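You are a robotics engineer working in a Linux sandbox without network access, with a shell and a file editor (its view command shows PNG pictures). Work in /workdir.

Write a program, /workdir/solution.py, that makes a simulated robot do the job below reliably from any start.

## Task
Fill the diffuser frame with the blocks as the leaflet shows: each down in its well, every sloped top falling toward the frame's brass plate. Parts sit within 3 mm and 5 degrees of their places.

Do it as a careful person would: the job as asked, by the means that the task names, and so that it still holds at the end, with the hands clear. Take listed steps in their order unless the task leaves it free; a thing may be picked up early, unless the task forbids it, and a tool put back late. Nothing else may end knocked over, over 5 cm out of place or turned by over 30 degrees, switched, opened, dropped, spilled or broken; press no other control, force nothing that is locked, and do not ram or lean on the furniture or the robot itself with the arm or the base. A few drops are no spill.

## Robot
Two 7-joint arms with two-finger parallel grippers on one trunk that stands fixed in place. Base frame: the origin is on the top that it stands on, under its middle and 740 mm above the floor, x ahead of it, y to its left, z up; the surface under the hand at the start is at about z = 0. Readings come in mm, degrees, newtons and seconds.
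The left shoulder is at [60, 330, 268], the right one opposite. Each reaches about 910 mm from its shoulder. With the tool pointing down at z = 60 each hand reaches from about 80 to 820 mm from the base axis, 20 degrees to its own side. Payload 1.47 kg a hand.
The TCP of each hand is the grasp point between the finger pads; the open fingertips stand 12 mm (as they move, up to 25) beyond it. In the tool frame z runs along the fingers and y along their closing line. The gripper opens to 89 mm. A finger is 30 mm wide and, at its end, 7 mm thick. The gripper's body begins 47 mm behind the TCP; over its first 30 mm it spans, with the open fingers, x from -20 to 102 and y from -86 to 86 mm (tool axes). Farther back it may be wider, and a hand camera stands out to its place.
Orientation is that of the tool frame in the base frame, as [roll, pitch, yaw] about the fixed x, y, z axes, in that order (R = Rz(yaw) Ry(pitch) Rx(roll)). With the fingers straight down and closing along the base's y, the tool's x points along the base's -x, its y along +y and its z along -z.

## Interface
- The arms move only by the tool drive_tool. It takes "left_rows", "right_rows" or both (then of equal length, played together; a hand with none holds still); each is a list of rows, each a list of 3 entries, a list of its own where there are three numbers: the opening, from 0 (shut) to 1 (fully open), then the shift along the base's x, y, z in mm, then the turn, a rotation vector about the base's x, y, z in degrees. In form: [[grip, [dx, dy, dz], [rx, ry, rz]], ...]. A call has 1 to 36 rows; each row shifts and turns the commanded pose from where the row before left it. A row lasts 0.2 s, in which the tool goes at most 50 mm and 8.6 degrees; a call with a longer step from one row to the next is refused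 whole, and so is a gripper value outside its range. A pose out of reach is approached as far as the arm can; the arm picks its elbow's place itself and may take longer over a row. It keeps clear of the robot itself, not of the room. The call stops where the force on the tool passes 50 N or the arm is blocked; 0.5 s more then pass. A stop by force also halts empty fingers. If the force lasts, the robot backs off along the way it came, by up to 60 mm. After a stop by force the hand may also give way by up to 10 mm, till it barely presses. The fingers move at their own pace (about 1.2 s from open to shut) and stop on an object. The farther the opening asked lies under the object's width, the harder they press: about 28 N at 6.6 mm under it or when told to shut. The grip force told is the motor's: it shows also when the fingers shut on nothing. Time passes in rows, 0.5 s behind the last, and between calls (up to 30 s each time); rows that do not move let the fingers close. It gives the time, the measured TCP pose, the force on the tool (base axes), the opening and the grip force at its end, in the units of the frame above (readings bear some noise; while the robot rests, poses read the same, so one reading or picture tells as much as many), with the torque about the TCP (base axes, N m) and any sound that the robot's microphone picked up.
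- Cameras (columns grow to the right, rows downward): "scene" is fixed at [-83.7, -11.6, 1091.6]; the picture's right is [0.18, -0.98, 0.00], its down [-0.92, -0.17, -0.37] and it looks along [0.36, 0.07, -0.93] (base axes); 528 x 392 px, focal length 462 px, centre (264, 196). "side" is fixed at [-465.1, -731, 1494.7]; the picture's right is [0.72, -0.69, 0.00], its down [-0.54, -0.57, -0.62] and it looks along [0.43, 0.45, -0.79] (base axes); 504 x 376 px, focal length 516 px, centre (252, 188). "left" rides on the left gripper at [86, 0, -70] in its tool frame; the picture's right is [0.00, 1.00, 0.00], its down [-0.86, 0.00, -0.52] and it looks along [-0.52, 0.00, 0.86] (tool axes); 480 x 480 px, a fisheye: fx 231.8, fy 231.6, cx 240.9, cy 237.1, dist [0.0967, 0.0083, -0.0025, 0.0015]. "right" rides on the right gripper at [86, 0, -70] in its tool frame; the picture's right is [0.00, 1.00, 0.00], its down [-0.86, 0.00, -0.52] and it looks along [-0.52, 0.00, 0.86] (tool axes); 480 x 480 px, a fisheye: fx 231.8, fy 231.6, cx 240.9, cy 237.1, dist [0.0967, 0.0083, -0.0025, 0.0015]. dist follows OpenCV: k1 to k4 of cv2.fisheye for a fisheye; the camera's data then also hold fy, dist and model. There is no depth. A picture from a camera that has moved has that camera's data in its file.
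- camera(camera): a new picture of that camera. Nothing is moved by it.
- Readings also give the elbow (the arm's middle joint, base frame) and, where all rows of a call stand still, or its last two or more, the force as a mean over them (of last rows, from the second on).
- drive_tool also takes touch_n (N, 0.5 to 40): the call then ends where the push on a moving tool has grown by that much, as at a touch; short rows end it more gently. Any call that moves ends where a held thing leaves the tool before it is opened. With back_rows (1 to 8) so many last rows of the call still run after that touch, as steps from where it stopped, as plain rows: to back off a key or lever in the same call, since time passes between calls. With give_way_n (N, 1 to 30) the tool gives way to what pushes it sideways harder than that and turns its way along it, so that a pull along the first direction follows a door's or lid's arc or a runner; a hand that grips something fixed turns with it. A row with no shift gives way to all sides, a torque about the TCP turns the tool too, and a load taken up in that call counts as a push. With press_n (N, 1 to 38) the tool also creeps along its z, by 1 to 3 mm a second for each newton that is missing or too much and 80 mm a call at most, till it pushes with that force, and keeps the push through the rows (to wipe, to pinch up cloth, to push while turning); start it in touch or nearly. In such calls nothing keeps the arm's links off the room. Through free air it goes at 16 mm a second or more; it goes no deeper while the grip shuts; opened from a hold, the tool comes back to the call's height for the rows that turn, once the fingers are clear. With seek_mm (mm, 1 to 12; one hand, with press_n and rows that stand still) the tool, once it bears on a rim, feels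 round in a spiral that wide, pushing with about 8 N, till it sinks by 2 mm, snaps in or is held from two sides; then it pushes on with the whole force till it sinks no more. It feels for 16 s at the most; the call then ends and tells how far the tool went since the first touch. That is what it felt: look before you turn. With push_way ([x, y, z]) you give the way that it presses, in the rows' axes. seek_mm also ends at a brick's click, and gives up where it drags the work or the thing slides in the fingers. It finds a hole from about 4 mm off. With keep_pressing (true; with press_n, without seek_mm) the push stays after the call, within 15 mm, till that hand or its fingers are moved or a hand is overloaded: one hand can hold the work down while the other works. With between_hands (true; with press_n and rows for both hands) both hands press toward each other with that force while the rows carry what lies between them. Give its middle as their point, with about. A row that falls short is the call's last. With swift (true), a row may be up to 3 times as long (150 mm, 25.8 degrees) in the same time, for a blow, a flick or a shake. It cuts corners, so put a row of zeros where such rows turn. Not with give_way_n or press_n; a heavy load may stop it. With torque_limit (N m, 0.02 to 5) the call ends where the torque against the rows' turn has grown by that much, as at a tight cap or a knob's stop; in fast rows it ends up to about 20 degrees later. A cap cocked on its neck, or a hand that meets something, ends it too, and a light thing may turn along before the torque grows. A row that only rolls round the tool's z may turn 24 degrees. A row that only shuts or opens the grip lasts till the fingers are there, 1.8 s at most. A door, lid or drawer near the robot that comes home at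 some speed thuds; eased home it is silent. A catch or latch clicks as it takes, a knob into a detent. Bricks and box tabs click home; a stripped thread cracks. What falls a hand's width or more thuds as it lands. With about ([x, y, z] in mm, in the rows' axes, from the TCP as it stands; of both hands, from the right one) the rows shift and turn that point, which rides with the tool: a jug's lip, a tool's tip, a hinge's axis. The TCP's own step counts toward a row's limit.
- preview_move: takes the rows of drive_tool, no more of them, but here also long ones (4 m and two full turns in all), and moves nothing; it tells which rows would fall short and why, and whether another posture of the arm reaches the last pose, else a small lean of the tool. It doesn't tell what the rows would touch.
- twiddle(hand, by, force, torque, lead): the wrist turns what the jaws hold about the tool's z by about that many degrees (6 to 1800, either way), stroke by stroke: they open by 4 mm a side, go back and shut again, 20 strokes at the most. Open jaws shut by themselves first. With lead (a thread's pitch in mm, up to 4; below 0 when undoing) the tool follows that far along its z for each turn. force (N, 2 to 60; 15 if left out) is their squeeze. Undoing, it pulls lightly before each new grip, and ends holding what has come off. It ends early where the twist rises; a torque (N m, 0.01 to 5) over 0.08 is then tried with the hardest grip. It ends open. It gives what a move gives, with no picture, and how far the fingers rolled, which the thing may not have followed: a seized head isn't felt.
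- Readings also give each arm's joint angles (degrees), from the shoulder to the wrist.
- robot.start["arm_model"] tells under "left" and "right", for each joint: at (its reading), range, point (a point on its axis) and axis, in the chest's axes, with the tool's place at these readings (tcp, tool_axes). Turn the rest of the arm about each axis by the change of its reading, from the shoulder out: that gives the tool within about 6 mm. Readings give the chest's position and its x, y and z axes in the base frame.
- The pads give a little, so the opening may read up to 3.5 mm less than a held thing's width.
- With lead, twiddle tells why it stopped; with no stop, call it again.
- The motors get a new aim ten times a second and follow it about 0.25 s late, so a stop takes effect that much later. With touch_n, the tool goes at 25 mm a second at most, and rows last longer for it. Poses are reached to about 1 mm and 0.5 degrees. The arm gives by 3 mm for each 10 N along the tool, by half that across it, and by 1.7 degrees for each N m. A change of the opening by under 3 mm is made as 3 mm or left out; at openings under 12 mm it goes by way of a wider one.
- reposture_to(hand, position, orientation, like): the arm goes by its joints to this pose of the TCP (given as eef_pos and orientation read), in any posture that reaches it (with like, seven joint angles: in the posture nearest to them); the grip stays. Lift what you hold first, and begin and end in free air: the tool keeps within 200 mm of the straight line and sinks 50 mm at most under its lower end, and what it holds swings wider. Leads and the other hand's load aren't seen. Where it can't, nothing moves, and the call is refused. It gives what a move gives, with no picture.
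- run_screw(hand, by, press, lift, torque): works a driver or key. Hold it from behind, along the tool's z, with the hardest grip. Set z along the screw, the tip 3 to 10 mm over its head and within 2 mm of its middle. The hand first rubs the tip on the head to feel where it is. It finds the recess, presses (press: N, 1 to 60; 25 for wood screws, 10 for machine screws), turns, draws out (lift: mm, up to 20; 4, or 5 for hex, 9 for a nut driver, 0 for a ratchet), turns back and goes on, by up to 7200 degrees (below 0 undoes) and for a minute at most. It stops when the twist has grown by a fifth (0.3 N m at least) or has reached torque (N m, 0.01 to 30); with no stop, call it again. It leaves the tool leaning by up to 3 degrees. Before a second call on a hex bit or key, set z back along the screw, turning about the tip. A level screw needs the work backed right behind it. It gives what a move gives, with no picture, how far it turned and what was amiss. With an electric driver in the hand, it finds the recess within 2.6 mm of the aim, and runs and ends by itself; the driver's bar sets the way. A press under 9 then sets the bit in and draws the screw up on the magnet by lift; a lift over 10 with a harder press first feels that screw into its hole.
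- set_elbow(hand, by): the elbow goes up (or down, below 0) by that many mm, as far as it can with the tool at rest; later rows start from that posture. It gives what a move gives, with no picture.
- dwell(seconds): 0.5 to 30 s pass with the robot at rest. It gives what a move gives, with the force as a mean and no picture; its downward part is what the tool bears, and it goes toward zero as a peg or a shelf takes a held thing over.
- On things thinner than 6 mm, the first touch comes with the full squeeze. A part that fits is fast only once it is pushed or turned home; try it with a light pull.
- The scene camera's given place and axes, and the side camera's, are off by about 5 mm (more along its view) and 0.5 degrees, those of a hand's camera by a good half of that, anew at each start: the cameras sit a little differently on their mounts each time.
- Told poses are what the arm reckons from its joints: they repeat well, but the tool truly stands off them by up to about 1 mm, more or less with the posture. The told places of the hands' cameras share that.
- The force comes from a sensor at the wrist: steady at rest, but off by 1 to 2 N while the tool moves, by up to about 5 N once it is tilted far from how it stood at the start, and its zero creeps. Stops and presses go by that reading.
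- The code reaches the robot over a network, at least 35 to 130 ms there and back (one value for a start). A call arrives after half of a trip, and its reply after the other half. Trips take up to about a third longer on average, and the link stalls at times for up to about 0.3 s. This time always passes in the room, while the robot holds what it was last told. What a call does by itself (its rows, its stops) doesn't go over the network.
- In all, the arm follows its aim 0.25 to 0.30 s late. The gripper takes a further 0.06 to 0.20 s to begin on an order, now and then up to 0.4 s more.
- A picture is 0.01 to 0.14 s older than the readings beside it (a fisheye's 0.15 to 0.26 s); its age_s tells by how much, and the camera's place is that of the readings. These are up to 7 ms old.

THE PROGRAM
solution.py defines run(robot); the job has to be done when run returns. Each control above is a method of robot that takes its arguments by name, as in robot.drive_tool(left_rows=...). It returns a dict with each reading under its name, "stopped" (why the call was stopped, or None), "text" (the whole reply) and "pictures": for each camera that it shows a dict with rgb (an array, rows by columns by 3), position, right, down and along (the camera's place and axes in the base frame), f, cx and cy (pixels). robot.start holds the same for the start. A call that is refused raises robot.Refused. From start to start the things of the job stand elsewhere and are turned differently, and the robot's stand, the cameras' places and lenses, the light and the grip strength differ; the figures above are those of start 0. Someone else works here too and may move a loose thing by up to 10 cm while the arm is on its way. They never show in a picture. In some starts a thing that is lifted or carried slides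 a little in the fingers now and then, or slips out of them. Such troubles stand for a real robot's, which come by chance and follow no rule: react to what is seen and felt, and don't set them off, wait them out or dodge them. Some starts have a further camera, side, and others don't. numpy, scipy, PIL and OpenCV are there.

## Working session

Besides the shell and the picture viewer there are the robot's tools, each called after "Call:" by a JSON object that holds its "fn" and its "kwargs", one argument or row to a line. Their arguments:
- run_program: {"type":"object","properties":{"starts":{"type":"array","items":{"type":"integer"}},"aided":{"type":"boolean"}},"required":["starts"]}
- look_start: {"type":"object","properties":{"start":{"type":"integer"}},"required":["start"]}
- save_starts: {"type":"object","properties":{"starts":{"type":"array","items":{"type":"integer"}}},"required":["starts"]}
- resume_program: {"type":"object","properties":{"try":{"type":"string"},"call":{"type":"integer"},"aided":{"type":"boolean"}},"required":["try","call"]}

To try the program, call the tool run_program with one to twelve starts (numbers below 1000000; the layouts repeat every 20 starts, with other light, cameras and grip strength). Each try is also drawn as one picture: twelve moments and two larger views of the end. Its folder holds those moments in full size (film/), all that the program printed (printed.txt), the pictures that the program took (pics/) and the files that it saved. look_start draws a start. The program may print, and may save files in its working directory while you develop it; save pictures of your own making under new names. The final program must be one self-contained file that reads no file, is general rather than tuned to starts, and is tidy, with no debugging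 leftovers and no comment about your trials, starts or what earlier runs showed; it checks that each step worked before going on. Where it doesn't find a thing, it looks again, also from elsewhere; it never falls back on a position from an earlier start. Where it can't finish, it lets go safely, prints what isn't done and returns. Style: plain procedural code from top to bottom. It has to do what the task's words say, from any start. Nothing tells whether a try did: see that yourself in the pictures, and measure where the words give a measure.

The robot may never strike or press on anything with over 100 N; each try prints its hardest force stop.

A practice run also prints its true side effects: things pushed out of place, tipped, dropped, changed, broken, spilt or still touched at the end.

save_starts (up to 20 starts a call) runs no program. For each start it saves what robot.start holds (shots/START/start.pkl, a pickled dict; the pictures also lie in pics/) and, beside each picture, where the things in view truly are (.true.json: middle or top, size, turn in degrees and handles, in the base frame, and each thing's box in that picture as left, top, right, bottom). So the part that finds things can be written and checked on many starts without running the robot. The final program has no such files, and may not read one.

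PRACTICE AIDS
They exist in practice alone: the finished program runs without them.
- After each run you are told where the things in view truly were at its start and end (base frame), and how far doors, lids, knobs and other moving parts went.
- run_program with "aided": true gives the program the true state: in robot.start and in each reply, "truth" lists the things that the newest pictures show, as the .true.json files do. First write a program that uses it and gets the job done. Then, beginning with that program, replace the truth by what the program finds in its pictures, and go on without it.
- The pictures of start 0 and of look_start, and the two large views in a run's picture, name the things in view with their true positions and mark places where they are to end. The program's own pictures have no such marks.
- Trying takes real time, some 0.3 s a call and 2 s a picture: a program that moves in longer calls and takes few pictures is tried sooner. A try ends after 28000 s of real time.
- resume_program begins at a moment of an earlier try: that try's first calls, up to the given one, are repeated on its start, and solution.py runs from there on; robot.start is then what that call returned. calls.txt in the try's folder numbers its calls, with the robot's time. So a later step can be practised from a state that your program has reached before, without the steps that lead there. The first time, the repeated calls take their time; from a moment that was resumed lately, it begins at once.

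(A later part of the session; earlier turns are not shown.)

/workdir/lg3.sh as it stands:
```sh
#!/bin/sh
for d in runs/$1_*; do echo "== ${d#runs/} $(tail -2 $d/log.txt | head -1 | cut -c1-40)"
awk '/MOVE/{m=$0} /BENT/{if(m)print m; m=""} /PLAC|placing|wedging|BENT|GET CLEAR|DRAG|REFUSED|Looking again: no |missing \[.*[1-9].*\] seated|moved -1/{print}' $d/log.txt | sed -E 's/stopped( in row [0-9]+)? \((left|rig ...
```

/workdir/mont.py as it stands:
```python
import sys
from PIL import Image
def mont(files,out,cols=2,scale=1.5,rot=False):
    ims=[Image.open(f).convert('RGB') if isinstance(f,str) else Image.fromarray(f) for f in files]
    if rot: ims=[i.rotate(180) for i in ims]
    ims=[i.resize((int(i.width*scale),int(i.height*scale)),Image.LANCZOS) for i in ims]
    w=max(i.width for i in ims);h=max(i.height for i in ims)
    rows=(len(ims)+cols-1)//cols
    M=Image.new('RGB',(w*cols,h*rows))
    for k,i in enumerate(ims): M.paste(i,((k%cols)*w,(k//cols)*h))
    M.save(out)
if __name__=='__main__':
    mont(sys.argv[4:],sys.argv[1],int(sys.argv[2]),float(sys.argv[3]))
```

```bash
cd /workdir && cat src/p6_job.py
```

```text
# ---------------------------------------------------------------- looking round

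def find_desk(robot):
    """Finds the mat, which tells where the desk and the walls are."""
    views = [make_view(camera, picture) for camera, picture in robot.start["pictures"].items()]
    for _ in range(3):
        mat = find_mat(views)
        if mat is not None:
            world["mat"] = mat
            return
        for hand in HANDS:
            drive(robot, hand, turned("z", 10 * (hand == "left") - 5) @ raised(tool_pose(hand), 30), touch_n=10)
            arms[hand]["rest"] = posture(hand)
        views = [look(robot, camera) for camera in robot.start["pictures"]]
    raise Trouble("the mat is not to be seen")


def viewpoints(hand):
    """Poses from which a hand's camera takes in the desk and the leaflet, each with some alternatives."""
    centre = pose(world["mat"][:3, 3] * (1, 1, 0))
    goals = [around_foot(hand, [-30, -20, -10, 0], 260, 280), around_foot(hand, [20, 30], 370, 290),
             around_foot(hand, [65, 55], 300, 280)]
    for yaw, ahead, height, lean in ((90, -10, 210, 0), (165, 30, 190, 0), (-10, 0, 240, -15)):
        goal = centre @ turned("z", yaw * arms[hand]["side"]) @ pointing_down((ahead, 0, height), 0, lean)
        goals.append(raised(goal, np.array([0, 40])))
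    if hand == "right" and "plan" not in world:
        goals.append(centre @ pointing_down([(20, -100, 200), (20, -100, 240)], 180, -15))
    return goals


def tour(robot):
    """Pictures from all round. Each tour after the first looks from somewhat other places."""
    world["tours"] += 1
    random = np.random.default_rng(world["tours"])
    views = []
    for hand in sorted(HANDS, key=lambda hand: -np.abs(posture(hand) - arms[hand]["rest"]).max()):
        for goals in viewpoints(hand):
            if world["tours"] > 1:
                aside = pose(random.uniform(-70, 70, (3, 3)) * (1, 1, 0.3)) @ goals[0]
                goals = np.concatenate([aside @ turned("z", random.uniform(-30, 30, 3)), goals])
            try:
                travel_to(robot, hand, goals)
            except Trouble:
                continue
            views.append(look(robot, hand))
    return views


def set_frame(frame):
    """The seated blocks go with the frame."""
    world["frame"] = frame
    for block in seated_blocks():
        block["pose"] = well_pose(block["well"])


def well_of(block):
    """The well of its colour in which a block sits as it should, or None."""
    for well in open_wells(block["colour"]):
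        proper = dict(block, pose=well_pose(well))
        if length(middle(block) - middle(proper)) < 4 and length(turn_between(block["pose"], proper["pose"])) < 0.1:
            return well
    return None


def gone(block, views):
    """Whether the views show something else where a block was last known to be."""
    corners = carry(block["pose"], block_corners(block["colour"]))
    faces = corners[FACE_CORNERS]
    points = (0.6 * faces + 0.4 * faces.mean(1, keepdims=True)).reshape(-1, 3)
    shapes = scene_solids() + [leaflet_solid()]
    votes = [sample(view["evidence"][block["colour"]], project(view, points[in_sight(view, points, shapes)]))
             for view in views if length(eye(view)[:3, 3] - points.mean(0)) < 450]
    votes = np.concatenate(votes + [[]])
    return len(votes) > 3 and np.mean(votes > -0.5) < 0.5


def forget(block):
    world["blocks"] = [known for known in world["blocks"] if known is not block]


def confirm(block, views):
    """Whether new views show a block where it was known to be, with its top sloping as it did.
    Corrects the pose of a loose block by them."""
    colour, shapes = block["colour"], scene_solids(block)
    views = nearest_views(views, colour, block["pose"], shapes)
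    at, score, count = fit(colour, block["pose"], views, CLOSE, shapes)
    rolled = best_fit(colour, block["pose"] @ turned("z", [90, 180, 270]), views, CLOSE, shapes)[0]
    if gone(block, views) or (count > 20 and score < max(0.25, rolled - 0.1)):
        return False
    if not block["well"]:
        block["pose"] = at
    return True


def check_upright(block, views):
    """A seated block that has been tipped, and is stuck like that in its well, counts as loose again."""
    colour, shapes = block["colour"], scene_solids(block)
    views = nearest_views(views, colour, block["pose"], shapes)
    score, at = best_fit(colour, [block["pose"]], views, (3, 3, 2, 5, 5, 4), shapes)
    if tilt(at) > 5 and score > best_fit(colour, [block["pose"]], views, CLOSE, shapes)[0] + 0.13:
        block.update(pose=at, well=None)


def find_again(block, views):
    """Whether a loose block is still about where it was, in whatever way it lies there."""
    score, block["pose"] = fit_block(block["colour"], block["pose"], views, scene_solids(block))
    return score > 0.33 and not gone(block, views)


def survey(robot):
    """Finds the frame, the leaflet's plan and the blocks, or checks what is known of them."""
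    for _ in range(3):
        views = tour(robot)
        frame = find_frame(views)
        if frame is None:
            continue
        set_frame(frame)
        if "plan" not in world:
            calibrate(views)
            guesses = world["mat"] @ pose(grid([-12, 0, 12], [-12, 0, 12], [0]).reshape(-1, 3))
            world["mat"] = best_fit("mat", guesses, views, RESTING, ())[1]
            world.update(read_leaflet(views))
            if "plan" not in world:
                continue
            find_blocks(views)
            calibrate(views)
        for block in seated_blocks():
            check_upright(block, views)
        for block in world["blocks"]:
            if not (confirm if block["well"] else find_again)(block, views):
                forget(block)
        if any(map(missing, COLOURS)):
            find_blocks(views)
        for block in world["blocks"]:
            block["well"] = block["well"] or well_of(block)
        if not any(map(missing, COLOURS)):
            return
    if "plan" not in world:
        raise Trouble("the frame and the leaflet are not to be seen")


# ---------------------------------------------------------------- handling a block

def holding(hand):
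    return abs(now[hand + "_gripper_width"] - 2 * HALF) < 6


def lower(robot, hand, goal):
    """Goes down to a pose, and gives up at a touch that comes well before it."""
    stopped = drive(robot, hand, goal, step=10, touch_n=8)
    short = length(tool_pose(hand)[:3, 3] - goal[:3, 3])
    if stopped and short > 6:
        raise Trouble(f"the {hand} hand did not get down: {stopped}")
    if not stopped and short > 4:
        raise NoWay(f"the {hand} hand does not reach down there")


def approach(robot, move):
    """Takes the hand high over a block. Its fingers get there no wider open than the move was planned for."""
    hand, opening = move["hand"], move["opening"]
    if arms[hand]["opening"] > opening:
        set_fingers(robot, hand, opening)
    travel(robot, hand, move["above"])
    if arms[hand]["opening"] < opening:
        set_fingers(robot, hand, opening)


def pick(robot, move):
    """Takes a block up, looking at it and its neighbours twice on the way down."""
    hand, block, grasp = move["hand"], move["block"], np.linalg.inv(move["load"]["grip"])
    near = [known for known in loose_blocks() if length(middle(known) - middle(block)) < 170]
    approach(robot, move)
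    views = []
    for last_look in (False, True):
        views.append(look(robot, hand))
        if any(gone(known, views[-1:]) for known in near) or not confirm(block, views):
            raise Trouble(f"the {block['colour']} block or one near it is not where it was")
        tool = block["pose"] @ grasp
        low, high = arms[hand]["way_up"] = list(tool @ move["stops"])
        drive(robot, hand, low if last_look else high)
        lower(robot, hand, tool if last_look else low)
    set_fingers(robot, hand, 0)
    if not holding(hand):
        raise Trouble(f"the fingers did not shut on the {block['colour']} block")
    forget(block)
    arms[hand]["load"] = dict(move["load"])
    rise(robot, hand)


def held_block(hand):
    load = arms[hand]["load"]
    return {"colour": load["colour"], "pose": tool_pose(hand) @ load["grip"], "well": None}


def allow_for_shade(view, block):
    """The view, with white taken to be as yellow as a held block shows: the desk lights its shaded side."""
    points = 0.4 * block_solid(block)["corners"] + 0.6 * middle(block)
    yellow = tint(view, sample(view["image"], project(view, points)))[1]
    return dict(view, evidence=evidence(view, np.clip(np.percentile(yellow, 70) + 0.045, YELLOWEST_WHITE, 0.35)))


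def measure_grip(hand, view):
    """Finds how the block sits in the fingers now. Returns how far it has slid, or None if that is not to be seen."""
    load, tool = arms[hand]["load"], tool_pose(hand)
    colour, before = load["colour"], tool @ load["grip"]
    spread, shapes = (5, 1.5, 5, 0.4, 6, 0.4), scene_solids()
    view = allow_for_shade(view, held_block(hand))

    def slid(at):
        return length(carry(at, block_corners(colour)) - carry(before, block_corners(colour))).max()

    slides = grid(np.arange(-24, 25, 8), [0], np.arange(-8, 33, 8), [0], [-14, 0, 14], [0]).reshape(-1, 6)
    fits = [best_fit(colour, [tool @ twisted(slide) @ load["grip"]], [view], spread, shapes, tool)
            for slide in slides if length(slide[:3]) < 35]
    score, at = max(fits, key=lambda pair: pair[0] - slid(pair[1]) / 300 - max(0, (pair[1] - before)[2, 3]) / 150)
    otherwise = best_fit(colour, lookalikes(colour, at)[1:], [view], spread, shapes, tool)
    if otherwise[0] > max(score + 0.1, 0.5):
        score, at = otherwise
    if score < 0.28:
        return None
    load["grip"] = np.linalg.inv(tool) @ at
    return slid(at)


def follow_frame(hand, view):
    """Finds the frame again in a view from over it. Returns how far it has moved."""
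    before = world["frame"]
    shapes = [block_solid(block) for block in loose_blocks() + [held_block(hand)]]
    frame, score, _ = fit("frame", before, [view], (4, 4, 1, 0.005, 0.005, 2), shapes, riders=seated_blocks())
    if score < 0.25:
        raise Trouble("the frame is not where it was")
    set_frame(frame)
    return length(frame[:3, 3] - before[:3, 3])


def all_as_planned(robot, hand, well):
    """Measures the held block and, over a well, the frame. Returns whether they have stayed near their places."""
    view = look(robot, hand)
    if not holding(hand):
        raise Trouble(f"the block slipped out of the {hand} hand")
    slid = measure_grip(hand, view)
    if not well:
        return slid is None or slid < 8
    return slid is not None and slid + follow_frame(hand, view) < 8


def height_over(hand, place):
    return held_block(hand)["pose"][2, 3] - place[2, 3]


def bring_down(robot, hand, target, well):
    """Lowers the held block to its place, taking aim high over it and again before its foot goes out
    of sight between its neighbours. Returns whether it got there."""
    tops = [shape["corners"][:, 2].max() - target[2, 3] for shape in block_solids()
            if length((shape["corners"].mean(0) - target[:3, 3])[:2]) < 1.2 * PITCH]
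    for height in (max(tops + [READY_HEIGHT]), READY_HEIGHT):
        if not all_as_planned(robot, hand, well):
            return False
        place = well_pose(well) if well else target
        drive(robot, hand, tool_over(hand, place, height_over(hand, place)), touch_n=8)
        if drive(robot, hand, tool_over(hand, place, height), step=10, touch_n=6):
            return False
    height = release_height(hand, place)
    if height is None:
        return False
    drive(robot, hand, tool_over(hand, place, height), step=2, touch_n=16 if well else 5)
    return holding(hand) and height_over(hand, place) < RELEASE_HEIGHTS[-1] + 2


def put(robot, hand, targets):
    """Sets the held block down at the first of the targets that it can be taken to, and checks it there."""
    for _ in range(6):
        above, target, well = plan_put(hand, targets)
        travel(robot, hand, above)
        if bring_down(robot, hand, target, well):
            break
    else:
        world["failed"].append((hand, tool_pose(hand)))
        raise Trouble("the block does not go down into its place")
    block = dict(held_block(hand), pose=well_pose(well) if well else target)
    let_go(robot, hand)
    world["blocks"].append(block)
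    if not confirm(block, [look(robot, hand)]):
        forget(block)
        raise Trouble(f"the {block['colour']} block did not stay where it was put")
    block["well"] = well_of(block)
    set_frame(world["frame"])


def let_go(robot, hand):
    arms[hand]["load"] = None
    if arms[hand]["opening"] < RELEASE_OPENING:
        set_fingers(robot, hand, np.clip(now[hand + "_gripper_width"] + 10, RELEASE_OPENING, FULL_OPENING))
    rise(robot, hand)


def get_clear(robot, hand):
    """After a step that did not work: sets down what the hand still holds, and goes up."""
    try:
        if arms[hand]["load"] and holding(hand):
            put(robot, hand, aside_targets(held_block(hand)))
    except (Trouble, robot.Refused):
        if arms[hand]["load"] and holding(hand):
            drive(robot, hand, raised(tool_pose(hand), -tool_pose(hand)[2, 3]), step=5, touch_n=5)
    let_go(robot, hand)


def drag(robot, move):
    """Draws a block along the desk under the fingertips. It has to be looked for anew afterwards."""
    hand, tool = move["hand"], move["tool"]
    world["failed"].append((hand, tool))
    approach(robot, move)
    if gone(move["block"], [look(robot, hand)]):
        return
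    try:
        low, _ = arms[hand]["way_up"] = list(tool @ move["stops"])
        lower(robot, hand, low)
        lower(robot, hand, between(low, tool, 1 - 5 / (low - tool)[2, 3]))
        if drive(robot, hand, raised(tool_pose(hand), -14), step=2, touch_n=4):
            forget(move["block"])
            arms[hand]["way_up"] = []
            drive(robot, hand, pose(move["shift"]) @ tool_pose(hand), step=5, press_n=8, push_way=[0, 0, -1])
    finally:
        rise(robot, hand)


# ---------------------------------------------------------------- the job

def make_move(robot, move):
    """Takes a block to its target. If that fails, notes the grasp and gets the hand clear."""
    hand = move["hand"]
    try:
        pick(robot, move)
        targets = [(move["target"], move["well"], 0)]
        put(robot, hand, targets + (well_targets(held_block(hand)) if move["well"] else []))
    except (Trouble, robot.Refused) as trouble:
        grasp = move["block"]["pose"] @ np.linalg.inv(move["load"]["grip"])
        world["failed"] += [(hand, grasp)] * (TRIES_PER_GRASP if isinstance(trouble, NoWay) else 1)
        get_clear(robot, hand)
        raise


def draw_out(robot):
    """Drags a block that is due out of a place where the fingers can't get round it."""
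    for block in loose_blocks():
        move = block["colour"] == next_colour() and not set_aside(block) and plan_drag(block)
        if move:
            drag(robot, move)
            return


def fill_frame(robot):
    """Puts the blocks in, colour by colour, and ends once a last look round finds them all in place."""
    setbacks = 0
    for _ in range(60):
        if not next_colour():
            survey(robot)
        if not next_colour():
            return
        try:
            move = next_move()
            if not move:
                draw_out(robot)
                raise Trouble(f"no {next_colour()} block could be taken where it was")
            make_move(robot, move)
            setbacks = 0 if move["well"] else setbacks
        except (Trouble, robot.Refused) as trouble:
            setbacks += 1
            if setbacks > 8:
                raise
            print(f"Looking again: {trouble}")
            survey(robot)


def report():
    seated = [block["colour"] for block in seated_blocks()]
    left = [f"{COUNT[colour] - seated.count(colour)} {colour}" for colour in COLOURS
            if seated.count(colour) < COUNT[colour]]
    if left:
        print(f"Not done: these blocks are not in their wells: {', '.join(left)}.")
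    else:
        print("All blocks are in their wells.")


def run(robot):
    for state in (now, arms, mounts, neutrals, world):
        state.clear()
    world.update(blocks=[], failed=[], tours=0)
    read(robot.start)
    for hand in HANDS:
        set_up_arm(robot, hand)
    try:
        find_desk(robot)
        for hand in HANDS:
            park(robot, hand)
        survey(robot)
        fill_frame(robot)
        for hand in HANDS:
            park(robot, hand)
    except (Trouble, robot.Refused) as trouble:
        print(f"Stopped: {trouble}")
    report()
```

```bash
cd /workdir && cat devfoot.py devlog.py; cat t_plan.py t_case.py t_foot.py; ./lg3.sh 030
```

```text
# ======== development only: put blocks beside the feet first
def _bent(m): return length((m['block']['pose'] @ np.linalg.inv(m['load']['grip']) @ (m['stops'][1] - np.eye(4)))[:2, 3]) > 1
_wrap('drag', before=lambda robot, m: _log('DRAG', m['hand'], m['block']['colour'], _desc(m['block']['pose'], m['block']['colour']), 'shift', m['shift'][:2].round(), 'lean %.0f' % tilt(m['tool'] @ turned('x', 180))))
_wrap('pick', before=lambda robot, m: _bent(m) and _log('   BENT room %.0f' % m['room'], m['stops'][0][:3, 3].round()))
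def _sample(rnd, b, side, rmax):
    while True:
        az, r, yaw = rnd.uniform(-100, 100), rnd.uniform(85, rmax), rnd.uniform(0, 360)
        foot = arms[side]['foot']; spot = foot + r * np.array([np.cos(np.radians(az)), np.sin(np.radians(az)), 0])
        at = lying_targets(b['colour'], spot, yaw)[rnd.integers(4)][0] if rnd.random() < 0.8 else pose(spot) @ turned('z', yaw)
        sp = carry_spheres(at, block_spheres(b['colour'])); low = np.array(DESK)[0, :2] + world['mat'][:2, 3]
        if (length(sp[:, :2] - foot[:2]) - 68).min() > 3 and solid_gaps(sp, [furniture_solid(*w) for w in WALLS] + [mat_solid()]) > 4 and np.all(spot[:2] > low + 70) and solid_gaps(sp, block_solids(b)) > 25: return at
def _carry_to(robot, b, at, m):
    hand, grasp = m['hand'], np.linalg.inv(m['load']['grip']); tool = b['pose'] @ grasp
    way = uncovered(b, b['pose']) and hand_room(tool[None], 60, obstacles(b))[0] > 3 and way_in(hand, b, tool, m['load'], 60., obstacles(b))
    if not way: return False
    _log('PLACING', b['colour'], hand, _desc(at, b['colour']))
    try:
        pick(robot, dict(way, block=b, hand=hand, load=m['load'], opening=60.))
        travel(robot, hand, m['above']); tool = at @ grasp
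        low, high = arms[hand]['way_up'] = list(tool @ m['stops'])
        lower(robot, hand, low); lower(robot, hand, raised(tool, 2)); let_go(robot, hand); return 1
    except Trouble as t:
        _log('   placing failed', t); get_clear(robot, hand); return 2
_fill = fill_frame
def fill_frame(robot):
    rnd = np.random.default_rng(int(abs(robot.start['left_eef_pos'][1]) * 10))
    for side in HANDS:
        t0 = _time.time(); wedge = _WEDGE
        while _time.time() - t0 < 400:
            B = [b for b in loose_blocks() if tilt(b['pose']) < 1 and (middle(b)[1] > world['mat'][1, 3]) == (side == 'left') and length(middle(b) - arms[side]['foot']) > 190 and b['colour'] != 'blue']
            b = B[rnd.integers(len(B))]; here = b['pose']; at = b['pose'] = _sample(rnd, b, side, 112 if wedge else 140)
            m = set_aside(b); d = None
            if wedge:
                d = not m and plan_drag(b); m = None
                if d: at = b['pose'] = pose(d['shift']) @ at; m = set_aside(b)
            ok = m and (wedge or _bent(m)); b['pose'] = here
            done = ok and _carry_to(robot, b, at, m)
            if not done: continue
            if wedge and done == 1:
                b['pose'] = at; hand = d['hand']; start = pose(d['shift']) @ d['tool']
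                way = way_in(hand, b, start, None, DRAG_OPENING, obstacles())
                way = way or way_in(hand, b, start, None, DRAG_OPENING, obstacles(b))
                approach(robot, dict(way, hand=hand, opening=DRAG_OPENING))
                try:
                    lower(robot, hand, raised(start, 6)); drive(robot, hand, raised(start, -8), step=2, touch_n=4)
                    drive(robot, hand, pose(-d['shift']) @ tool_pose(hand), step=5, press_n=8, push_way=[0, 0, -1])
                except Trouble as t: _log('   wedging failed', t)
                arms[hand]['way_up'] = list(d['tool'] @ d['stops']); rise(robot, hand)
            survey(robot); break
    world['failed'] = []
    _log('PLACED'); _fill(robot)


# ======== development logging
import pickle, time as _time
_shots = []; _t0 = _time.time(); _print = print
def print(*a, **k):
    with open('log.txt', 'a') as f: _print(*a, file=f)
    if str(a[0]).startswith(('All', 'Not done', 'Stopped')): _print(*a)
def _desc(at, kind=None):
    c = at[:3, 3] if kind in (None, 'frame') else carry(at, np.array([[0, 0, HEIGHT[kind] / 2 + 2.9]]))[0]
    return '(%.1f %.1f %.1f) yaw %.1f tilt %.1f' % (*c, np.degrees(np.arctan2(at[1, 0], at[0, 0])), tilt(at))
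def _truth(at, kind):
    T = now.get('truth')
    if not T: return ''
    c = carry(at, np.array([[0, 0, 14 if kind == 'frame' else HEIGHT[kind] / 2 + 2.9]]))[0]
    t = min(T, key=lambda t: length(c - t['centre']))
    return ' | true %s yaw %s tilt %s err %s' % (t['centre'], t['yaw'], t['tilt'], (c - t['centre']).round(1).tolist())
def _log(*a): print('[%4.0f|%4.0f]' % (now['t'], _time.time() - _t0), *a, flush=True)
def _wrap(name, after=None, before=None):
    f = globals()[name]
    def g(*a, **k):
        b = before(*a, **k) if before else None
        r = f(*a, **k)
        if after: after(r, *a, **k)
        return r
    globals()[name] = g
_last = {}
_make_view = make_view
def make_view(camera, picture):
    import copy
    _shots.append(dict(cam=camera, tag='', pic=picture, truth=now.get('truth'), now={k: v for k, v in now.items() if k not in ('truth', 'arm_model', 'text')},
                       world=copy.deepcopy(world), mounts=dict(mounts), arms={h: {k: copy.deepcopy(arms[h][k]) for k in ('load', 'opening', 'rest')} for h in HANDS}))
    return _make_view(camera, picture)
_wrap('best_fit', after=lambda r, *a, **k: _last.setdefault('scores', []).append(round(float(r[0]), 2)))
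_wrap('fit', after=lambda r, *a, **k: (_last.update(fit=r), _last.setdefault('fits', []).append(r[1:])))
_wrap('fit_block', after=lambda r, *a, **k: _last.update(fb=r))
def _after_survey(r, robot):
    _log('survey done #%d' % len(_shots), 'frame', _desc(world['frame']), _truth(world['frame'], 'frame'), 'missing', [missing(c) for c in COLOURS], 'seated', sum(bool(b['well']) for b in world['blocks']))
    for b in world['blocks']:
        if not b['well'] and (tilt(b['pose']) > 1 or inside_by(world['frame'], FRAME_SIZE, middle(b)[None])[0] > -20): print('       ', b['colour'], _desc(b['pose'], b['colour']), _truth(b['pose'], b['colour']))
_wrap('survey', after=_after_survey)
_wrap('tour', after=lambda r, robot: _log('tour', len(r), 'views up to #%d' % (len(_shots) - 1)))
def _before_move(robot, m):
    b = m['block']; G = np.linalg.inv(m['load']['grip']); X = turned('x', 180)
    _log('MOVE', b['colour'], m['hand'], _desc(b['pose'], b['colour']), 'lean %.0f>%.0f' % (tilt(b['pose'] @ G @ X), tilt(m['target'] @ G @ X)), 'across' if abs(G[0, 1]) > .5 else 'along',
         'depth %.0f open %d cost %.1f' % (HEIGHT[b['colour']] - (G @ pose((0, 0, 24)))[2, 3], m['opening'], m['cost']), '->', tuple(map(int, m['well'])) if m['well'] else _desc(m['target']))
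_wrap('make_move', before=_before_move)
def _after_confirm(r, b, views):
    if len(views) <= 2 or not r: _log('   confirm #%d' % (len(_shots) - 1), r, b['colour'], b['well'] and tuple(map(int, b['well'])), _desc(b['pose'], b['colour']), 'score %.2f n %d' % _last['fits'][0], 'rolled', _last['scores'], _truth(b['pose'], b['colour']))
_wrap('confirm', after=_after_confirm, before=lambda *a: _last.update(scores=[], fits=[]))
_wrap('gone', after=lambda r, b, v: r and _log('   GONE #%d' % (len(_shots) - 1), b['colour'], _desc(b['pose'], b['colour']), _truth(b['pose'], b['colour'])))
_wrap('find_again', after=lambda r, b, v: r or _log('   not found again', b['colour'], _desc(b['pose'], b['colour']), _last['fb'][0], _truth(b['pose'], b['colour'])))
_wrap('measure_grip', before=lambda *a: _last.update(scores=[]), after=lambda r, h, v: _log('   grip #%d moved %.1f' % (len(_shots) - 1, -1 if r is None else r), [max(_last['scores'][:-1]), _last['scores'][-1]], _desc(held_block(h)['pose'], arms[h]['load']['colour']), _truth(held_block(h)['pose'], arms[h]['load']['colour'])))
_wrap('follow_frame', after=lambda r, h, v: _log('   frame moved %.1f score %.2f n %d' % (r, *_last['fit'][1:]), _desc(world['frame']), _truth(world['frame'], 'frame')))
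def _after_drive(r, robot, hand, goal, step=35, **k):
    if r or step == 2: _log('   drive', 'off', (tool_pose(hand)[:3, 3] - np.reshape(goal, (-1, 4, 4))[-1, :3, 3]).round(1).tolist(), 'F', now[hand + '_wrist_force'], 'w', now[hand + '_gripper_width'], str(r)[:90])
_wrap('drive', after=_after_drive)
_wrap('get_clear', before=lambda robot, h: _log('GET CLEAR', h, repr(__import__('sys').exc_info()[1])[:200]))
_run = run
def run(robot):
    _rep = robot.reposture_to
    class _R:
        Refused = robot.Refused; start = robot.start
        def __getattr__(self, n):
            f = getattr(robot, n)
            def g(**k):
                try: r = f(**k)
                except robot.Refused as e:
                    _log('   REFUSED', n, str(e)[:300], {a: np.round(b).tolist() for a, b in k.items() if a in ('position', 'like')}, np.round(now[k.get('hand', 'left') + '_joint angles']).tolist()); raise
                if n == 'reposture_to' and (r['stopped'] or np.abs(np.subtract(r[k['hand'] + '_joint angles'], k['like'])).max() > 15): _log('   REPOSTURE', r['stopped'], np.round(k['like']).tolist(), np.round(r[k['hand'] + '_joint angles']).tolist())
                return r
            return g
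    try:
        _run(_R())
    finally:
        for s in _shots: s['pic'] = dict(s['pic'], rgb=cv2.imencode('.png', s['pic']['rgb'])[1])
        pickle.dump(_shots, open('shots.pkl', 'wb'))
        _log('end')
exec(open('harness.py').read())
PLAN={(float(c-2),float(1-r)):{'r':'red','w':'white','b':'blue','y':'yellow'}[k] for r,row in enumerate(['rwbyw','ybwbr','wyrwy']) for c,k in enumerate(row)}
def prep():
    for h in HANDS:
        q,w=postures(h,around_foot(h,[-15,0,10],230,340)); sp=clearance(h,q,89,travel_bounds(None)); arms[h]['rest']=q[np.argmin(np.where(sp>3,3*w+np.abs(q[:,2]),99))]
def sim(verb=False,limit=40):
    blocks=world['blocks']
    for n in range(limit):
        colour=next_colour()
        if not colour: return n
        t=time.time(); m=next_move()
        if not m: print('  STUCK',colour,[desc(b['pose'],colour) for b in blocks if b['colour']==colour and not b['well']]); return None
        b=m['block']; G=np.linalg.inv(m['load']['grip']); P=b['pose']@G; X=turned('x',180)
        tip=(G@pose((0,0,24)))[2,3]
        if not m['well'] or tilt(P@X)>20 or m['cost']>-1.5 or verb: print('  %-6s %-5s'%(b['colour'],m['hand']),'%4.0f %4.0f t%2.0f'%(*middle(b)[:2],tilt(b['pose'])),'lean %3.0f>%3.0f'%(tilt(P@X),tilt(m['target']@G@X)),'d %2.0f o %d c %.1f'%(HEIGHT[b['colour']]-tip,m['opening'],m['cost']),tuple(map(int,m['well'])) if m['well'] else '%4.0f %4.0f t%2.0f'%(*m['target'][:2,3],tilt(m['target'])),'%.0fs'%(time.time()-t))
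        b.update(pose=m['target'],well=m['well'],hemmed=False)
    print('  LOOP')
if __name__=='__main__':
  for s in sys.argv[1:]:
    if '_' in s:
        r,_,k=s.partition(':'); shot(r,int(k or 17)); world['failed']=[]
    else:
        s=int(s); setup(s); mounts.clear(); f=f'/tmp/blocks{s}.pkl'
        import os
        if not os.path.exists(f):
            V=load_views(glob.glob(f'runs/00[56]_start{s}/shots.pkl')[0]); calibrate(V); find_blocks(V); pickle.dump(world['blocks'],open(f,'wb'))
        world.update(plan=PLAN,failed=[],blocks=pickle.load(open(f,'rb')),leaflet=behind_mat()@pose((-30,5,0))); prep()
    print(s); print('  moves',sim())
exec(open('t_plan.py').read().split("if __name__")[0])
BASE={(370,103):'018_start60',(319,104):'019_start41',(369,53):'019_start42',(370,-48):'019_start66',(319,53):'018_start72'}
def case(mat,colour,lying,spot,yaw,roll=0):
    shot(BASE[mat],17); world['failed']=[]; prep(); spot=np.array([*spot,0.])
    spot[2]=8*(inside_by(world['mat'],MAT_SIZE,spot[None])[0]>0)
    at=lying_targets(colour,spot,yaw)[roll][0] if lying else pose(spot)@turned('z',yaw)
    b=min((x for x in world['blocks'] if x['colour']==colour),key=lambda x:length(middle(x)-spot)); forget(b); b['pose']=at
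    for x in world['blocks']:
        if COLOURS.index(x['colour'])<=COLOURS.index(colour): x['well']=open_wells(x['colour'])[0]; x['pose']=well_pose(x['well'])
    world['blocks'].append(b); return b
CASES=[((370,-48),'red',0,(127,423),165),((369,53),'yellow',1,(171,533),159),((319,104),'yellow',1,(173,348),280),((370,103),'yellow',1,(195,564),7),
((370,-48),'yellow',1,(157,425),280),((369,53),'red',1,(285,529),353),((370,-48),'yellow',1,(109,427),340),((319,53),'blue',1,(281,534),8)]
exec(open('t_case.py').read())
def foot_cases(seed,n):
    rnd=np.random.default_rng(seed); k=0
    while k<n:
        mat=list(BASE)[rnd.integers(len(BASE))]; h=HANDS[rnd.integers(2)]; colour=COLOURS[rnd.integers(4)]
        lying=int(rnd.random()<0.8); az=rnd.uniform(-100,100); r=rnd.uniform(85,170); yaw=rnd.uniform(0,360); roll=int(rnd.integers(4))
        foot=np.array([60,330 if h=='left' else -330]); spot=foot+r*np.array([np.cos(np.radians(az)),np.sin(np.radians(az))])
        b=case(mat,colour,lying,spot,yaw,roll)
        sp=carry_spheres(b['pose'],block_spheres(colour))
        gap=(length(sp[:,:2]-foot)-5-63).min()
        low=np.array(DESK)[0,:2]+world['mat'][:2,3]
        if gap<0 or solid_gaps(sp,[furniture_solid(*w) for w in WALLS])<0 or np.any(spot<low+10) or solid_gaps(sp,block_solids(b))<0: continue
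        if solid_gaps(sp,[mat_solid()])<-3: continue
        world['blocks']=[x for x in world['blocks'] if x is b or x['well']]
        k+=1
        yield b,'%s %-5s %-6s ly%d az%4.0f r%4.0f gap%3.0f yaw%4.0f roll%d (%4.0f,%4.0f)'%(mat,h,colour,lying,az,r,gap,yaw,roll,*spot)
if __name__=='__main__':
    bad=bent=0; n=int(sys.argv[2]); t0=time.time()
    for i,(b,name) in enumerate(foot_cases(int(sys.argv[1]),n)):
        t=time.time(); m=set_aside(b)
        if m and length((b['pose']@np.linalg.inv(m['load']['grip'])@(m['stops'][1]-np.eye(4)))[:2,3])>1: bent+=1
        if not m: bad+=1; print(i,name,'NONE %.0fs'%(time.time()-t),flush=True)
    print('bent',bent,'bad',bad,'of',n,'%.0fs'%(time.time()-t0))
== 030_start1168 [ 507| 468]    confirm #68 True white No
[  63] PLACING white left (40.6 194.7 20.0) yaw -86.8 tilt 90.0
[ 120]    placing failed no way found for the left arm
[ 120] no way found for the left arm')
[ 153]    grip #20 moved -1.0 [0.24, 0.2] (172.5 -20.2 43.9) yaw 179.9 tilt 0.2  | true [174.0, -21.0, 44.0] yaw 180.0 tilt 1 err [-1.5, 0.8, -0.1]
[ 215] PLACING yellow right (76.2 -198.3 20.0) yaw 125.5 tilt 90.0
[ 338] PLACED
[ 418] the white block or one near it is not where it was')
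== 030_start2000 All blocks are in their wells.
[  58] PLACING red left (98.6 426.9 20.0) yaw 88.3 tilt 90.0
[ 181] PLACING white right (114.1 -234.1 20.0) yaw -42.9 tilt 90.0
[ 304] PLACED
[ 430] the white block or one near it is not where it was')
[ 587] MOVE white right (113.2 -230.8 20.0) yaw 35.8 tilt 90.0 lean 45>45 along depth 23 open 50 cost 0.5 -> (68.0 116.8 0.0) yaw 0.0 tilt 0.0
[ 587]    BENT room 3 [-30.  -0. -30.]
[1143] MOVE red left (101.3 426.9 20.0) yaw 89.1 tilt 90.0 lean 60>30 across depth 28 open 60 cost -1.9 -> (338.0 476.8 8.0) yaw 180.0 tilt 0.0
[1143]    BENT room 5 [ -0.  -0. -55.]
== 030_start2002 [ 877| 636]    confirm #111 True red Non
[  59] PLACING red left (125.4 418.6 20.0) yaw -35.9 tilt 90.0
[ 114]    placing failed no way found for the left arm
[ 114] no way found for the left arm')
[ 199] PLACING yellow right (163.3 -358.7 20.0) yaw -51.8 tilt 90.0
[ 265]    placing failed the right hand did not get down: force on the tool changed by as much as was asked
[ 265] the right hand did not get down: force on the tool changed by as much as was asked
[ 347] PLACED
[ 419] the white block or one near it is not where it was')
== 030_start2005 All blocks are in their wells.
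[  56] PLACING yellow left (85.4 203.3 20.0) yaw -84.9 tilt 90.0
[ 174] PLACING yellow right (121.8 -267.0 35.4) yaw -44.4 tilt 0.0
[ 223]    REFUSED reposture_to it found no way there; nothing moved {'position': [238.0, -149.0, 239.0], 'like': [-11.0, 18.0, 62.0, 113.0, -5.0, 118.
[ 240]    placing failed the right hand did not get down: force on the tool changed by as much as was asked
[ 240] the right hand did not get down: force on the tool changed by as much as was asked
[ 319] PLACED
[ 656] MOVE yellow left (87.5 201.9 20.0) yaw 161.2 tilt 90.0 lean 60>30 along depth 47 open 60 cost -3.2 -> (124.1 41.5 0.0) yaw -135.0 tilt 0.0
[ 656]    BENT room 18 [ 39.  -0. -23.]
[1017] DRAG left red (156.0 584.0 20.0) yaw -153.7 tilt 90.0 shift [-42. -17.] lean 45
Looking again: no red block could be taken where it was
```

```bash
cd /workdir && cat harness.py; sed -n 1,30p runs/030_start1168/log.txt | cut -c1-200; ls runs/030_start1168; sed -n 1,14p runs/030_start2002/log.txt | cut -c1-200; cat /tmp/lay.txt
```

```text
import types, glob, sys, time
sys.path.insert(0,'/workdir')
import dev
for _f in sorted(glob.glob('/workdir/src/p*.py')): exec(compile(open(_f).read(),_f,'exec'))
np.set_printoptions(precision=1,suppress=True,linewidth=170)
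FR={0:(378,102),1:(328,102),2:(378,52),3:(378,102),4:(328,102),5:(328,102),6:(378,-48),7:(328,102),8:(378,-48),9:(328,102),10:(328,102),11:(378,-48),12:(328,52),13:(328,102),14:(328,102),15:(328,102),16:(328,102),17:(378,102),18:(328,102),19:(378,52)}
def setup(s):
    robot=types.SimpleNamespace(start=dev.start(s)); now.clear(); world.clear(); read(robot.start)
    for h in HANDS: set_up_arm(robot,h)
    fx,fy=FR[s%20]
    world['mat']=pose((fx-9,fy,8)); world['frame']=pose((fx,fy,8))@turned('z',-90); world['blocks']=[]
    return robot
import pickle
from mont import mont
COL={46:'white',71:'yellow',96:'red',121:'blue'}
def tblocks(T):
    out=[]
    for t in T:
        if 'block' not in t['name']: continue
        c=COL[int(t['size'][2])]; h=t['size'][2]
        R=turned('z',t['yaw'])
        if t['tilt']>45: R=R@turned('y',90)
        out.append({'colour':c,'pose':pose(t['centre'])@R@pose((0,0,-h/2)),'tilt':t['tilt'],'t':t})
    return out
def load_views(f,cams=HANDS):
    V=[]
    for sh in pickle.load(open(f,'rb')):
        if sh['cam'] not in cams: continue
        now.update(sh['now'])
        for h in HANDS: arms[h]['opening']=now[h+'_gripper_width']
        v=make_view(sh['cam'],sh['pic']); v.update(tag=sh['tag'],rgb=sh['pic']['rgb'],truth=sh['truth'],now=dict(sh['now'])); V.append(v)
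    return V
def draw(v,bodies,scale=2,mask=True,shapes=()):
    im=cv2.resize(v['rgb'] if 'rgb' in v else np.uint8(v['image']),None,fx=scale,fy=scale,interpolation=cv2.INTER_CUBIC)
    if mask:
        m=cv2.resize(np.uint8(v['depth']<4000),None,fx=scale,fy=scale,interpolation=cv2.INTER_NEAREST)
        cv2.drawContours(im,cv2.findContours(m,cv2.RETR_LIST,cv2.CHAIN_APPROX_NONE)[0],-1,(255,0,255),1)
    for kind,at in bodies:
        e=find_edges(v,kind,at,shapes)
        if e:
            ag=agreement(e[2],e[3],np.zeros(len(e[0])),0.9).max(1)
            for p,a in zip(project(v,e[0]),ag):
                cv2.circle(im,tuple(int(round(x*16)) for x in (p+0.5)*scale-0.5),14,(0,255,0) if a>0.4 else (255,255,0) if a>0.15 else (255,0,0),-1,cv2.LINE_AA,4)
    return im
def desc(at,kind=None):
    c=at[:3,3] if kind in(None,'frame') else carry(at,np.array([[0,0,HEIGHT[kind]/2+3]]))[0]
    return '%7.1f %7.1f %6.1f yaw %7.1f tilt %5.1f'%(*c,np.degrees(np.arctan2(at[1,0],at[0,0])),tilt(at))
def showmounts():
    for h,m in mounts.items(): print('  mount',h,m[:3,3].round(2).tolist(),np.degrees(Rotation.from_matrix(m[:3,:3]).as_rotvec()).round(2).tolist())

import copy
_cache={}
def shots(run):
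    if run not in _cache:
        _cache[run]=pickle.load(open(sorted(glob.glob(f'runs/{run}*/shots.pkl'))[0],'rb'))
    return _cache[run]
def shot(run,k):
    S=shots(run); sh=S[k]
    if not arms or arms.get('_run')!=run and False: pass
    if _cache.get('cur')!=run:
        s=int(sorted(glob.glob(f'runs/{run}*'))[0].split('start')[1]); 
        robot=types.SimpleNamespace(start=dev.start(s%20)); now.clear(); read(robot.start)
        for h in HANDS: set_up_arm(robot,h)
        _cache['cur']=run
    now.update(sh['now']); world.clear(); world.update(copy.deepcopy(sh['world'])); mounts.clear(); mounts.update(sh['mounts'])
    for h in HANDS: arms[h].update(copy.deepcopy(sh['arms'][h]))
    pic=dict(sh['pic']); pic['rgb']=cv2.imdecode(pic['rgb'],1)
    v=make_view(sh['cam'],pic); v.update(rgb=pic['rgb'],truth=sh['truth'],k=k)
    return v
def crop(im,v,p,scale,r=70):
    c=project(v,np.array(p,float)[None])[0]*scale; x,y=int(c[0]),int(c[1]); R=int(r*scale)
    im=cv2.copyMakeBorder(im,R,R,R,R,cv2.BORDER_CONSTANT); return im[y:y+2*R,x:x+2*R]
def evim(v,kind,scale):
    e=np.uint8((v['evidence'][kind]+1)*127); return cv2.resize(np.dstack([e]*3),None,fx=scale,fy=scale,interpolation=cv2.INTER_NEAREST)
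def tours(run):
    import re
    return [list(range(int(m[2])-int(m[1])+1,int(m[2])+1)) for m in re.finditer(r'tour (\d+) views up to #(\d+)',open(glob.glob(f'runs/{run}/log.txt')[0]).read())]
[  63|  33] tour 13 views up to #16
[  63|  81] survey done #17 frame (378.8 -48.6 8.0) yaw -90.0 tilt 0.0  | true [378.0, -48.0, 22.0] yaw -90.0 tilt 0 err [0.8, -0.6, -0.0] missing [0, 0, 0, 0] seated 0
        yellow (266.9 423.5 20.0) yaw 175.9 tilt 90.0  | true [267.0, 424.0, 20.0] yaw 176.0 tilt 90 err [-0.1, -0.5, -0.0]
[  63| 170] PLACING white left (40.6 194.7 20.0) yaw -86.8 tilt 90.0
[ 104| 181]    confirm #17 True white None (273.5 146.9 30.9) yaw -174.6 tilt 0.0 score 0.83 n 69 rolled [0.51]  | true [274.0, 147.0, 31.0] yaw -174.0 tilt 0 err [-0.5, -0.1, -0.1]
[ 112| 184]    confirm #18 True white None (273.5 147.4 30.9) yaw -174.8 tilt 0.0 score 0.74 n 138 rolled [0.43]  | true [274.0, 147.0, 31.0] yaw -174.0 tilt 0 err [-0.5, 0.4, -0.1]
[ 120| 207]    placing failed no way found for the left arm
[ 120| 207] GET CLEAR left NoWay('no way found for the left arm')
[ 142| 217]    grip #19 moved 1.3 [0.39, 0.32] (173.2 -19.7 213.4) yaw 179.8 tilt 0.9  | true [174.0, -20.0, 213.0] yaw 180.0 tilt 0 err [-0.8, 0.3, 0.4]
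[ 153| 223]    grip #20 moved -1.0 [0.24, 0.2] (172.5 -20.2 43.9) yaw 179.9 tilt 0.2  | true [174.0, -21.0, 44.0] yaw 180.0 tilt 1 err [-1.5, 0.8, -0.1]
[ 159| 226]    drive off [0.4, -0.3, 1.6] F [0.6, 0.0, -0.4] w 40.0 stopped in row 11 (left hand): the force on the tool changed by as much as was asked; the 
[ 164| 229]    confirm #21 True white None (173.9 -20.1 22.9) yaw 179.9 tilt 0.0 score 0.49 n 69 rolled [0.22]  | true [175.0, -20.0, 23.0] yaw 180.0 tilt 0 err [-1.1, -0.1, -0.1]
[ 215| 256] tour 12 views up to #33
[ 215| 263] survey done #34 frame (378.6 -48.5 8.0) yaw -90.0 tilt 0.0  | true [379.0, -48.0, 22.0] yaw -90.0 tilt 0 err [-0.4, -0.5, 0.0] missing [0, 0, 0, 0] seated 0
        yellow (266.6 423.7 20.0) yaw 175.8 tilt 90.0  | true [267.0, 424.0, 20.0] yaw 176.0 tilt 90 err [-0.4, -0.3, -0.0]
[ 215| 310] PLACING yellow right (76.2 -198.3 20.0) yaw 125.5 tilt 90.0
[ 249| 319]    confirm #34 True yellow None (441.2 -229.9 43.4) yaw -131.6 tilt 0.0 score 0.73 n 81 rolled [0.55]  | true [441.0, -230.0, 44.0] yaw -131.0 tilt 0 err [0.2, 0.1, -0.6]
[ 256| 322]    confirm #35 True yellow None (441.5 -229.9 43.4) yaw -131.1 tilt 0.0 score 0.72 n 162 rolled [0.5]  | true [441.0, -230.0, 44.0] yaw -131.0 tilt 0 err [0.5, 0.1, -0.6]
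[ 338| 361] tour 12 views up to #47
[ 338| 373] survey done #48 frame (378.7 -48.5 8.0) yaw -90.0 tilt 0.0  | true [378.0, -48.0, 22.0] yaw -90.0 tilt 0 err [0.7, -0.5, 0.0] missing [0, 0, 0, 0] seated 0
        yellow (266.8 423.5 20.0) yaw 176.0 tilt 90.0  | true [267.0, 424.0, 20.0] yaw 176.0 tilt 90 err [-0.2, -0.5, -0.0]
        yellow (77.2 -199.3 20.0) yaw 125.6 tilt 90.0  | true [76.0, -199.0, 20.0] yaw 125.0 tilt 90 err [1.2, -0.3, -0.0]
[ 338| 373] PLACED
[ 338| 377] MOVE white left (368.6 146.4 30.9) yaw -174.6 tilt 0.0 lean 0>0 across depth 17 open 60 cost -3.4 -> (-2, -1)
[ 358| 382]    confirm #48 True white None (368.8 145.8 30.9) yaw -174.8 tilt 0.0 score 0.76 n 69 rolled [0.52]  | true [369.0, 147.0, 31.0] yaw -175.0 tilt 0 err [-0.2, -1.2, -0.1]
[ 368| 385]    confirm #49 True white None (368.3 146.3 30.9) yaw -175.0 tilt 0.0 score 0.74 n 138 rolled [0.48]  | true [369.0, 147.0, 31.0] yaw -175.0 tilt 0 err [-0.7, -0.7, -0.1]
[ 379| 393]    grip #50 moved 1.4 [0.67, 0.58] (333.2 40.8 213.0) yaw -89.8 tilt 0.4  | true [333.0, 42.0, 213.0] yaw -90.0 tilt 0 err [0.2, -1.2, 0.0]
[ 379| 393]    frame moved 0.6 score 0.77 n 392 (378.2 -48.9 8.0) yaw -89.9 tilt 0.0  | true [378.0, -48.0, 22.0] yaw -90.0 tilt 0 err [0.2, -0.9, 0.0]
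[ 389| 399]    grip #51 moved 1.2 [0.75, 0.58] (333.2 41.3 65.2) yaw -89.7 tilt 1.4  | true [333.0, 42.0, 65.0] yaw -90.0 tilt 1 err [0.2, -0.7, 0.2]
[ 389| 399]    frame moved 0.6 score 0.72 n 274 (378.6 -49.0 8.5) yaw -89.9 tilt 0.0  | true [378.0, -48.0, 22.0] yaw -90.0 tilt 0 err [0.6, -1.0, 0.5]
calls.txt
film
film.png
log.txt
pics
printed.txt
shots.pkl
solution.py
[  59|  33] tour 13 views up to #16
[  59|  86] survey done #17 frame (378.9 51.2 8.0) yaw -90.0 tilt 0.0  | true [378.0, 52.0, 22.0] yaw -90.0 tilt 0 err [0.9, -0.8, 0.0] missing [0, 0, 0, 0] seated 0
        blue (110.0 -154.8 20.0) yaw -87.9 tilt 90.0  | true [110.0, -154.0, 20.0] yaw -88.0 tilt 90 err [0.0, -0.8, -0.0]
[  59| 119] PLACING red left (125.4 418.6 20.0) yaw -35.9 tilt 90.0
[  98| 130]    confirm #17 True red None (369.1 417.0 55.9) yaw -93.7 tilt 0.0 score 0.87 n 90 rolled [0.68]  | true [369.0, 417.0, 56.0] yaw -94.0 tilt 0 err [0.1, 0.0, -0.1]
[ 105| 133]    confirm #18 True red None (368.9 416.8 55.9) yaw -93.7 tilt 0.0 score 0.84 n 180 rolled [0.65]  | true [369.0, 417.0, 56.0] yaw -94.0 tilt 0 err [-0.1, -0.2, -0.1]
[ 114| 167]    placing failed no way found for the left arm
[ 114| 167] GET CLEAR left NoWay('no way found for the left arm')
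[ 138| 179]    grip #19 moved 2.2 [0.68, 0.6] (172.4 21.3 238.5) yaw -0.2 tilt 0.5  | true [174.0, 22.0, 238.0] yaw 0.0 tilt 0 err [-1.6, -0.7, 0.5]
[ 148| 185]    grip #20 moved 0.7 [0.72, 0.63] (173.1 21.2 67.4) yaw -0.1 tilt 0.4  | true [174.0, 22.0, 67.0] yaw 0.0 tilt 1 err [-0.9, -0.8, 0.4]
[ 154| 188]    drive off [-0.7, -0.7, 1.4] F [-0.3, 0.6, 1.1] w 39.9 None
[ 158| 190]    confirm #21 True red None (172.7 21.1 47.9) yaw -0.4 tilt 0.0 score 0.87 n 90 rolled [0.65]  | true [174.0, 22.0, 48.0] yaw 0.0 tilt 0 err [-1.3, -0.9, -0.1]
[ 199| 214] tour 12 views up to #33
[ 199| 220] survey done #34 frame (378.8 51.2 8.0) yaw -90.0 tilt 0.0  | true [378.0, 52.0, 22.0] yaw -90.0 tilt 0 err [0.8, -0.8, 0.0] missing [0, 0, 0, 0] seated 0
018_start60:17 019_start41:17 019_start42:17 019_start63:17 019_start64:17 019_start65:17 019_start66:17 019_start67:17 017_start48:17 018_start69:17 016_start50:17 019_start51:17 018_start72:17 013_start13:17 016_start54:17 013_start15:17 018_start76:17 013_start17:17 012_start18:17 018_start79:17
```

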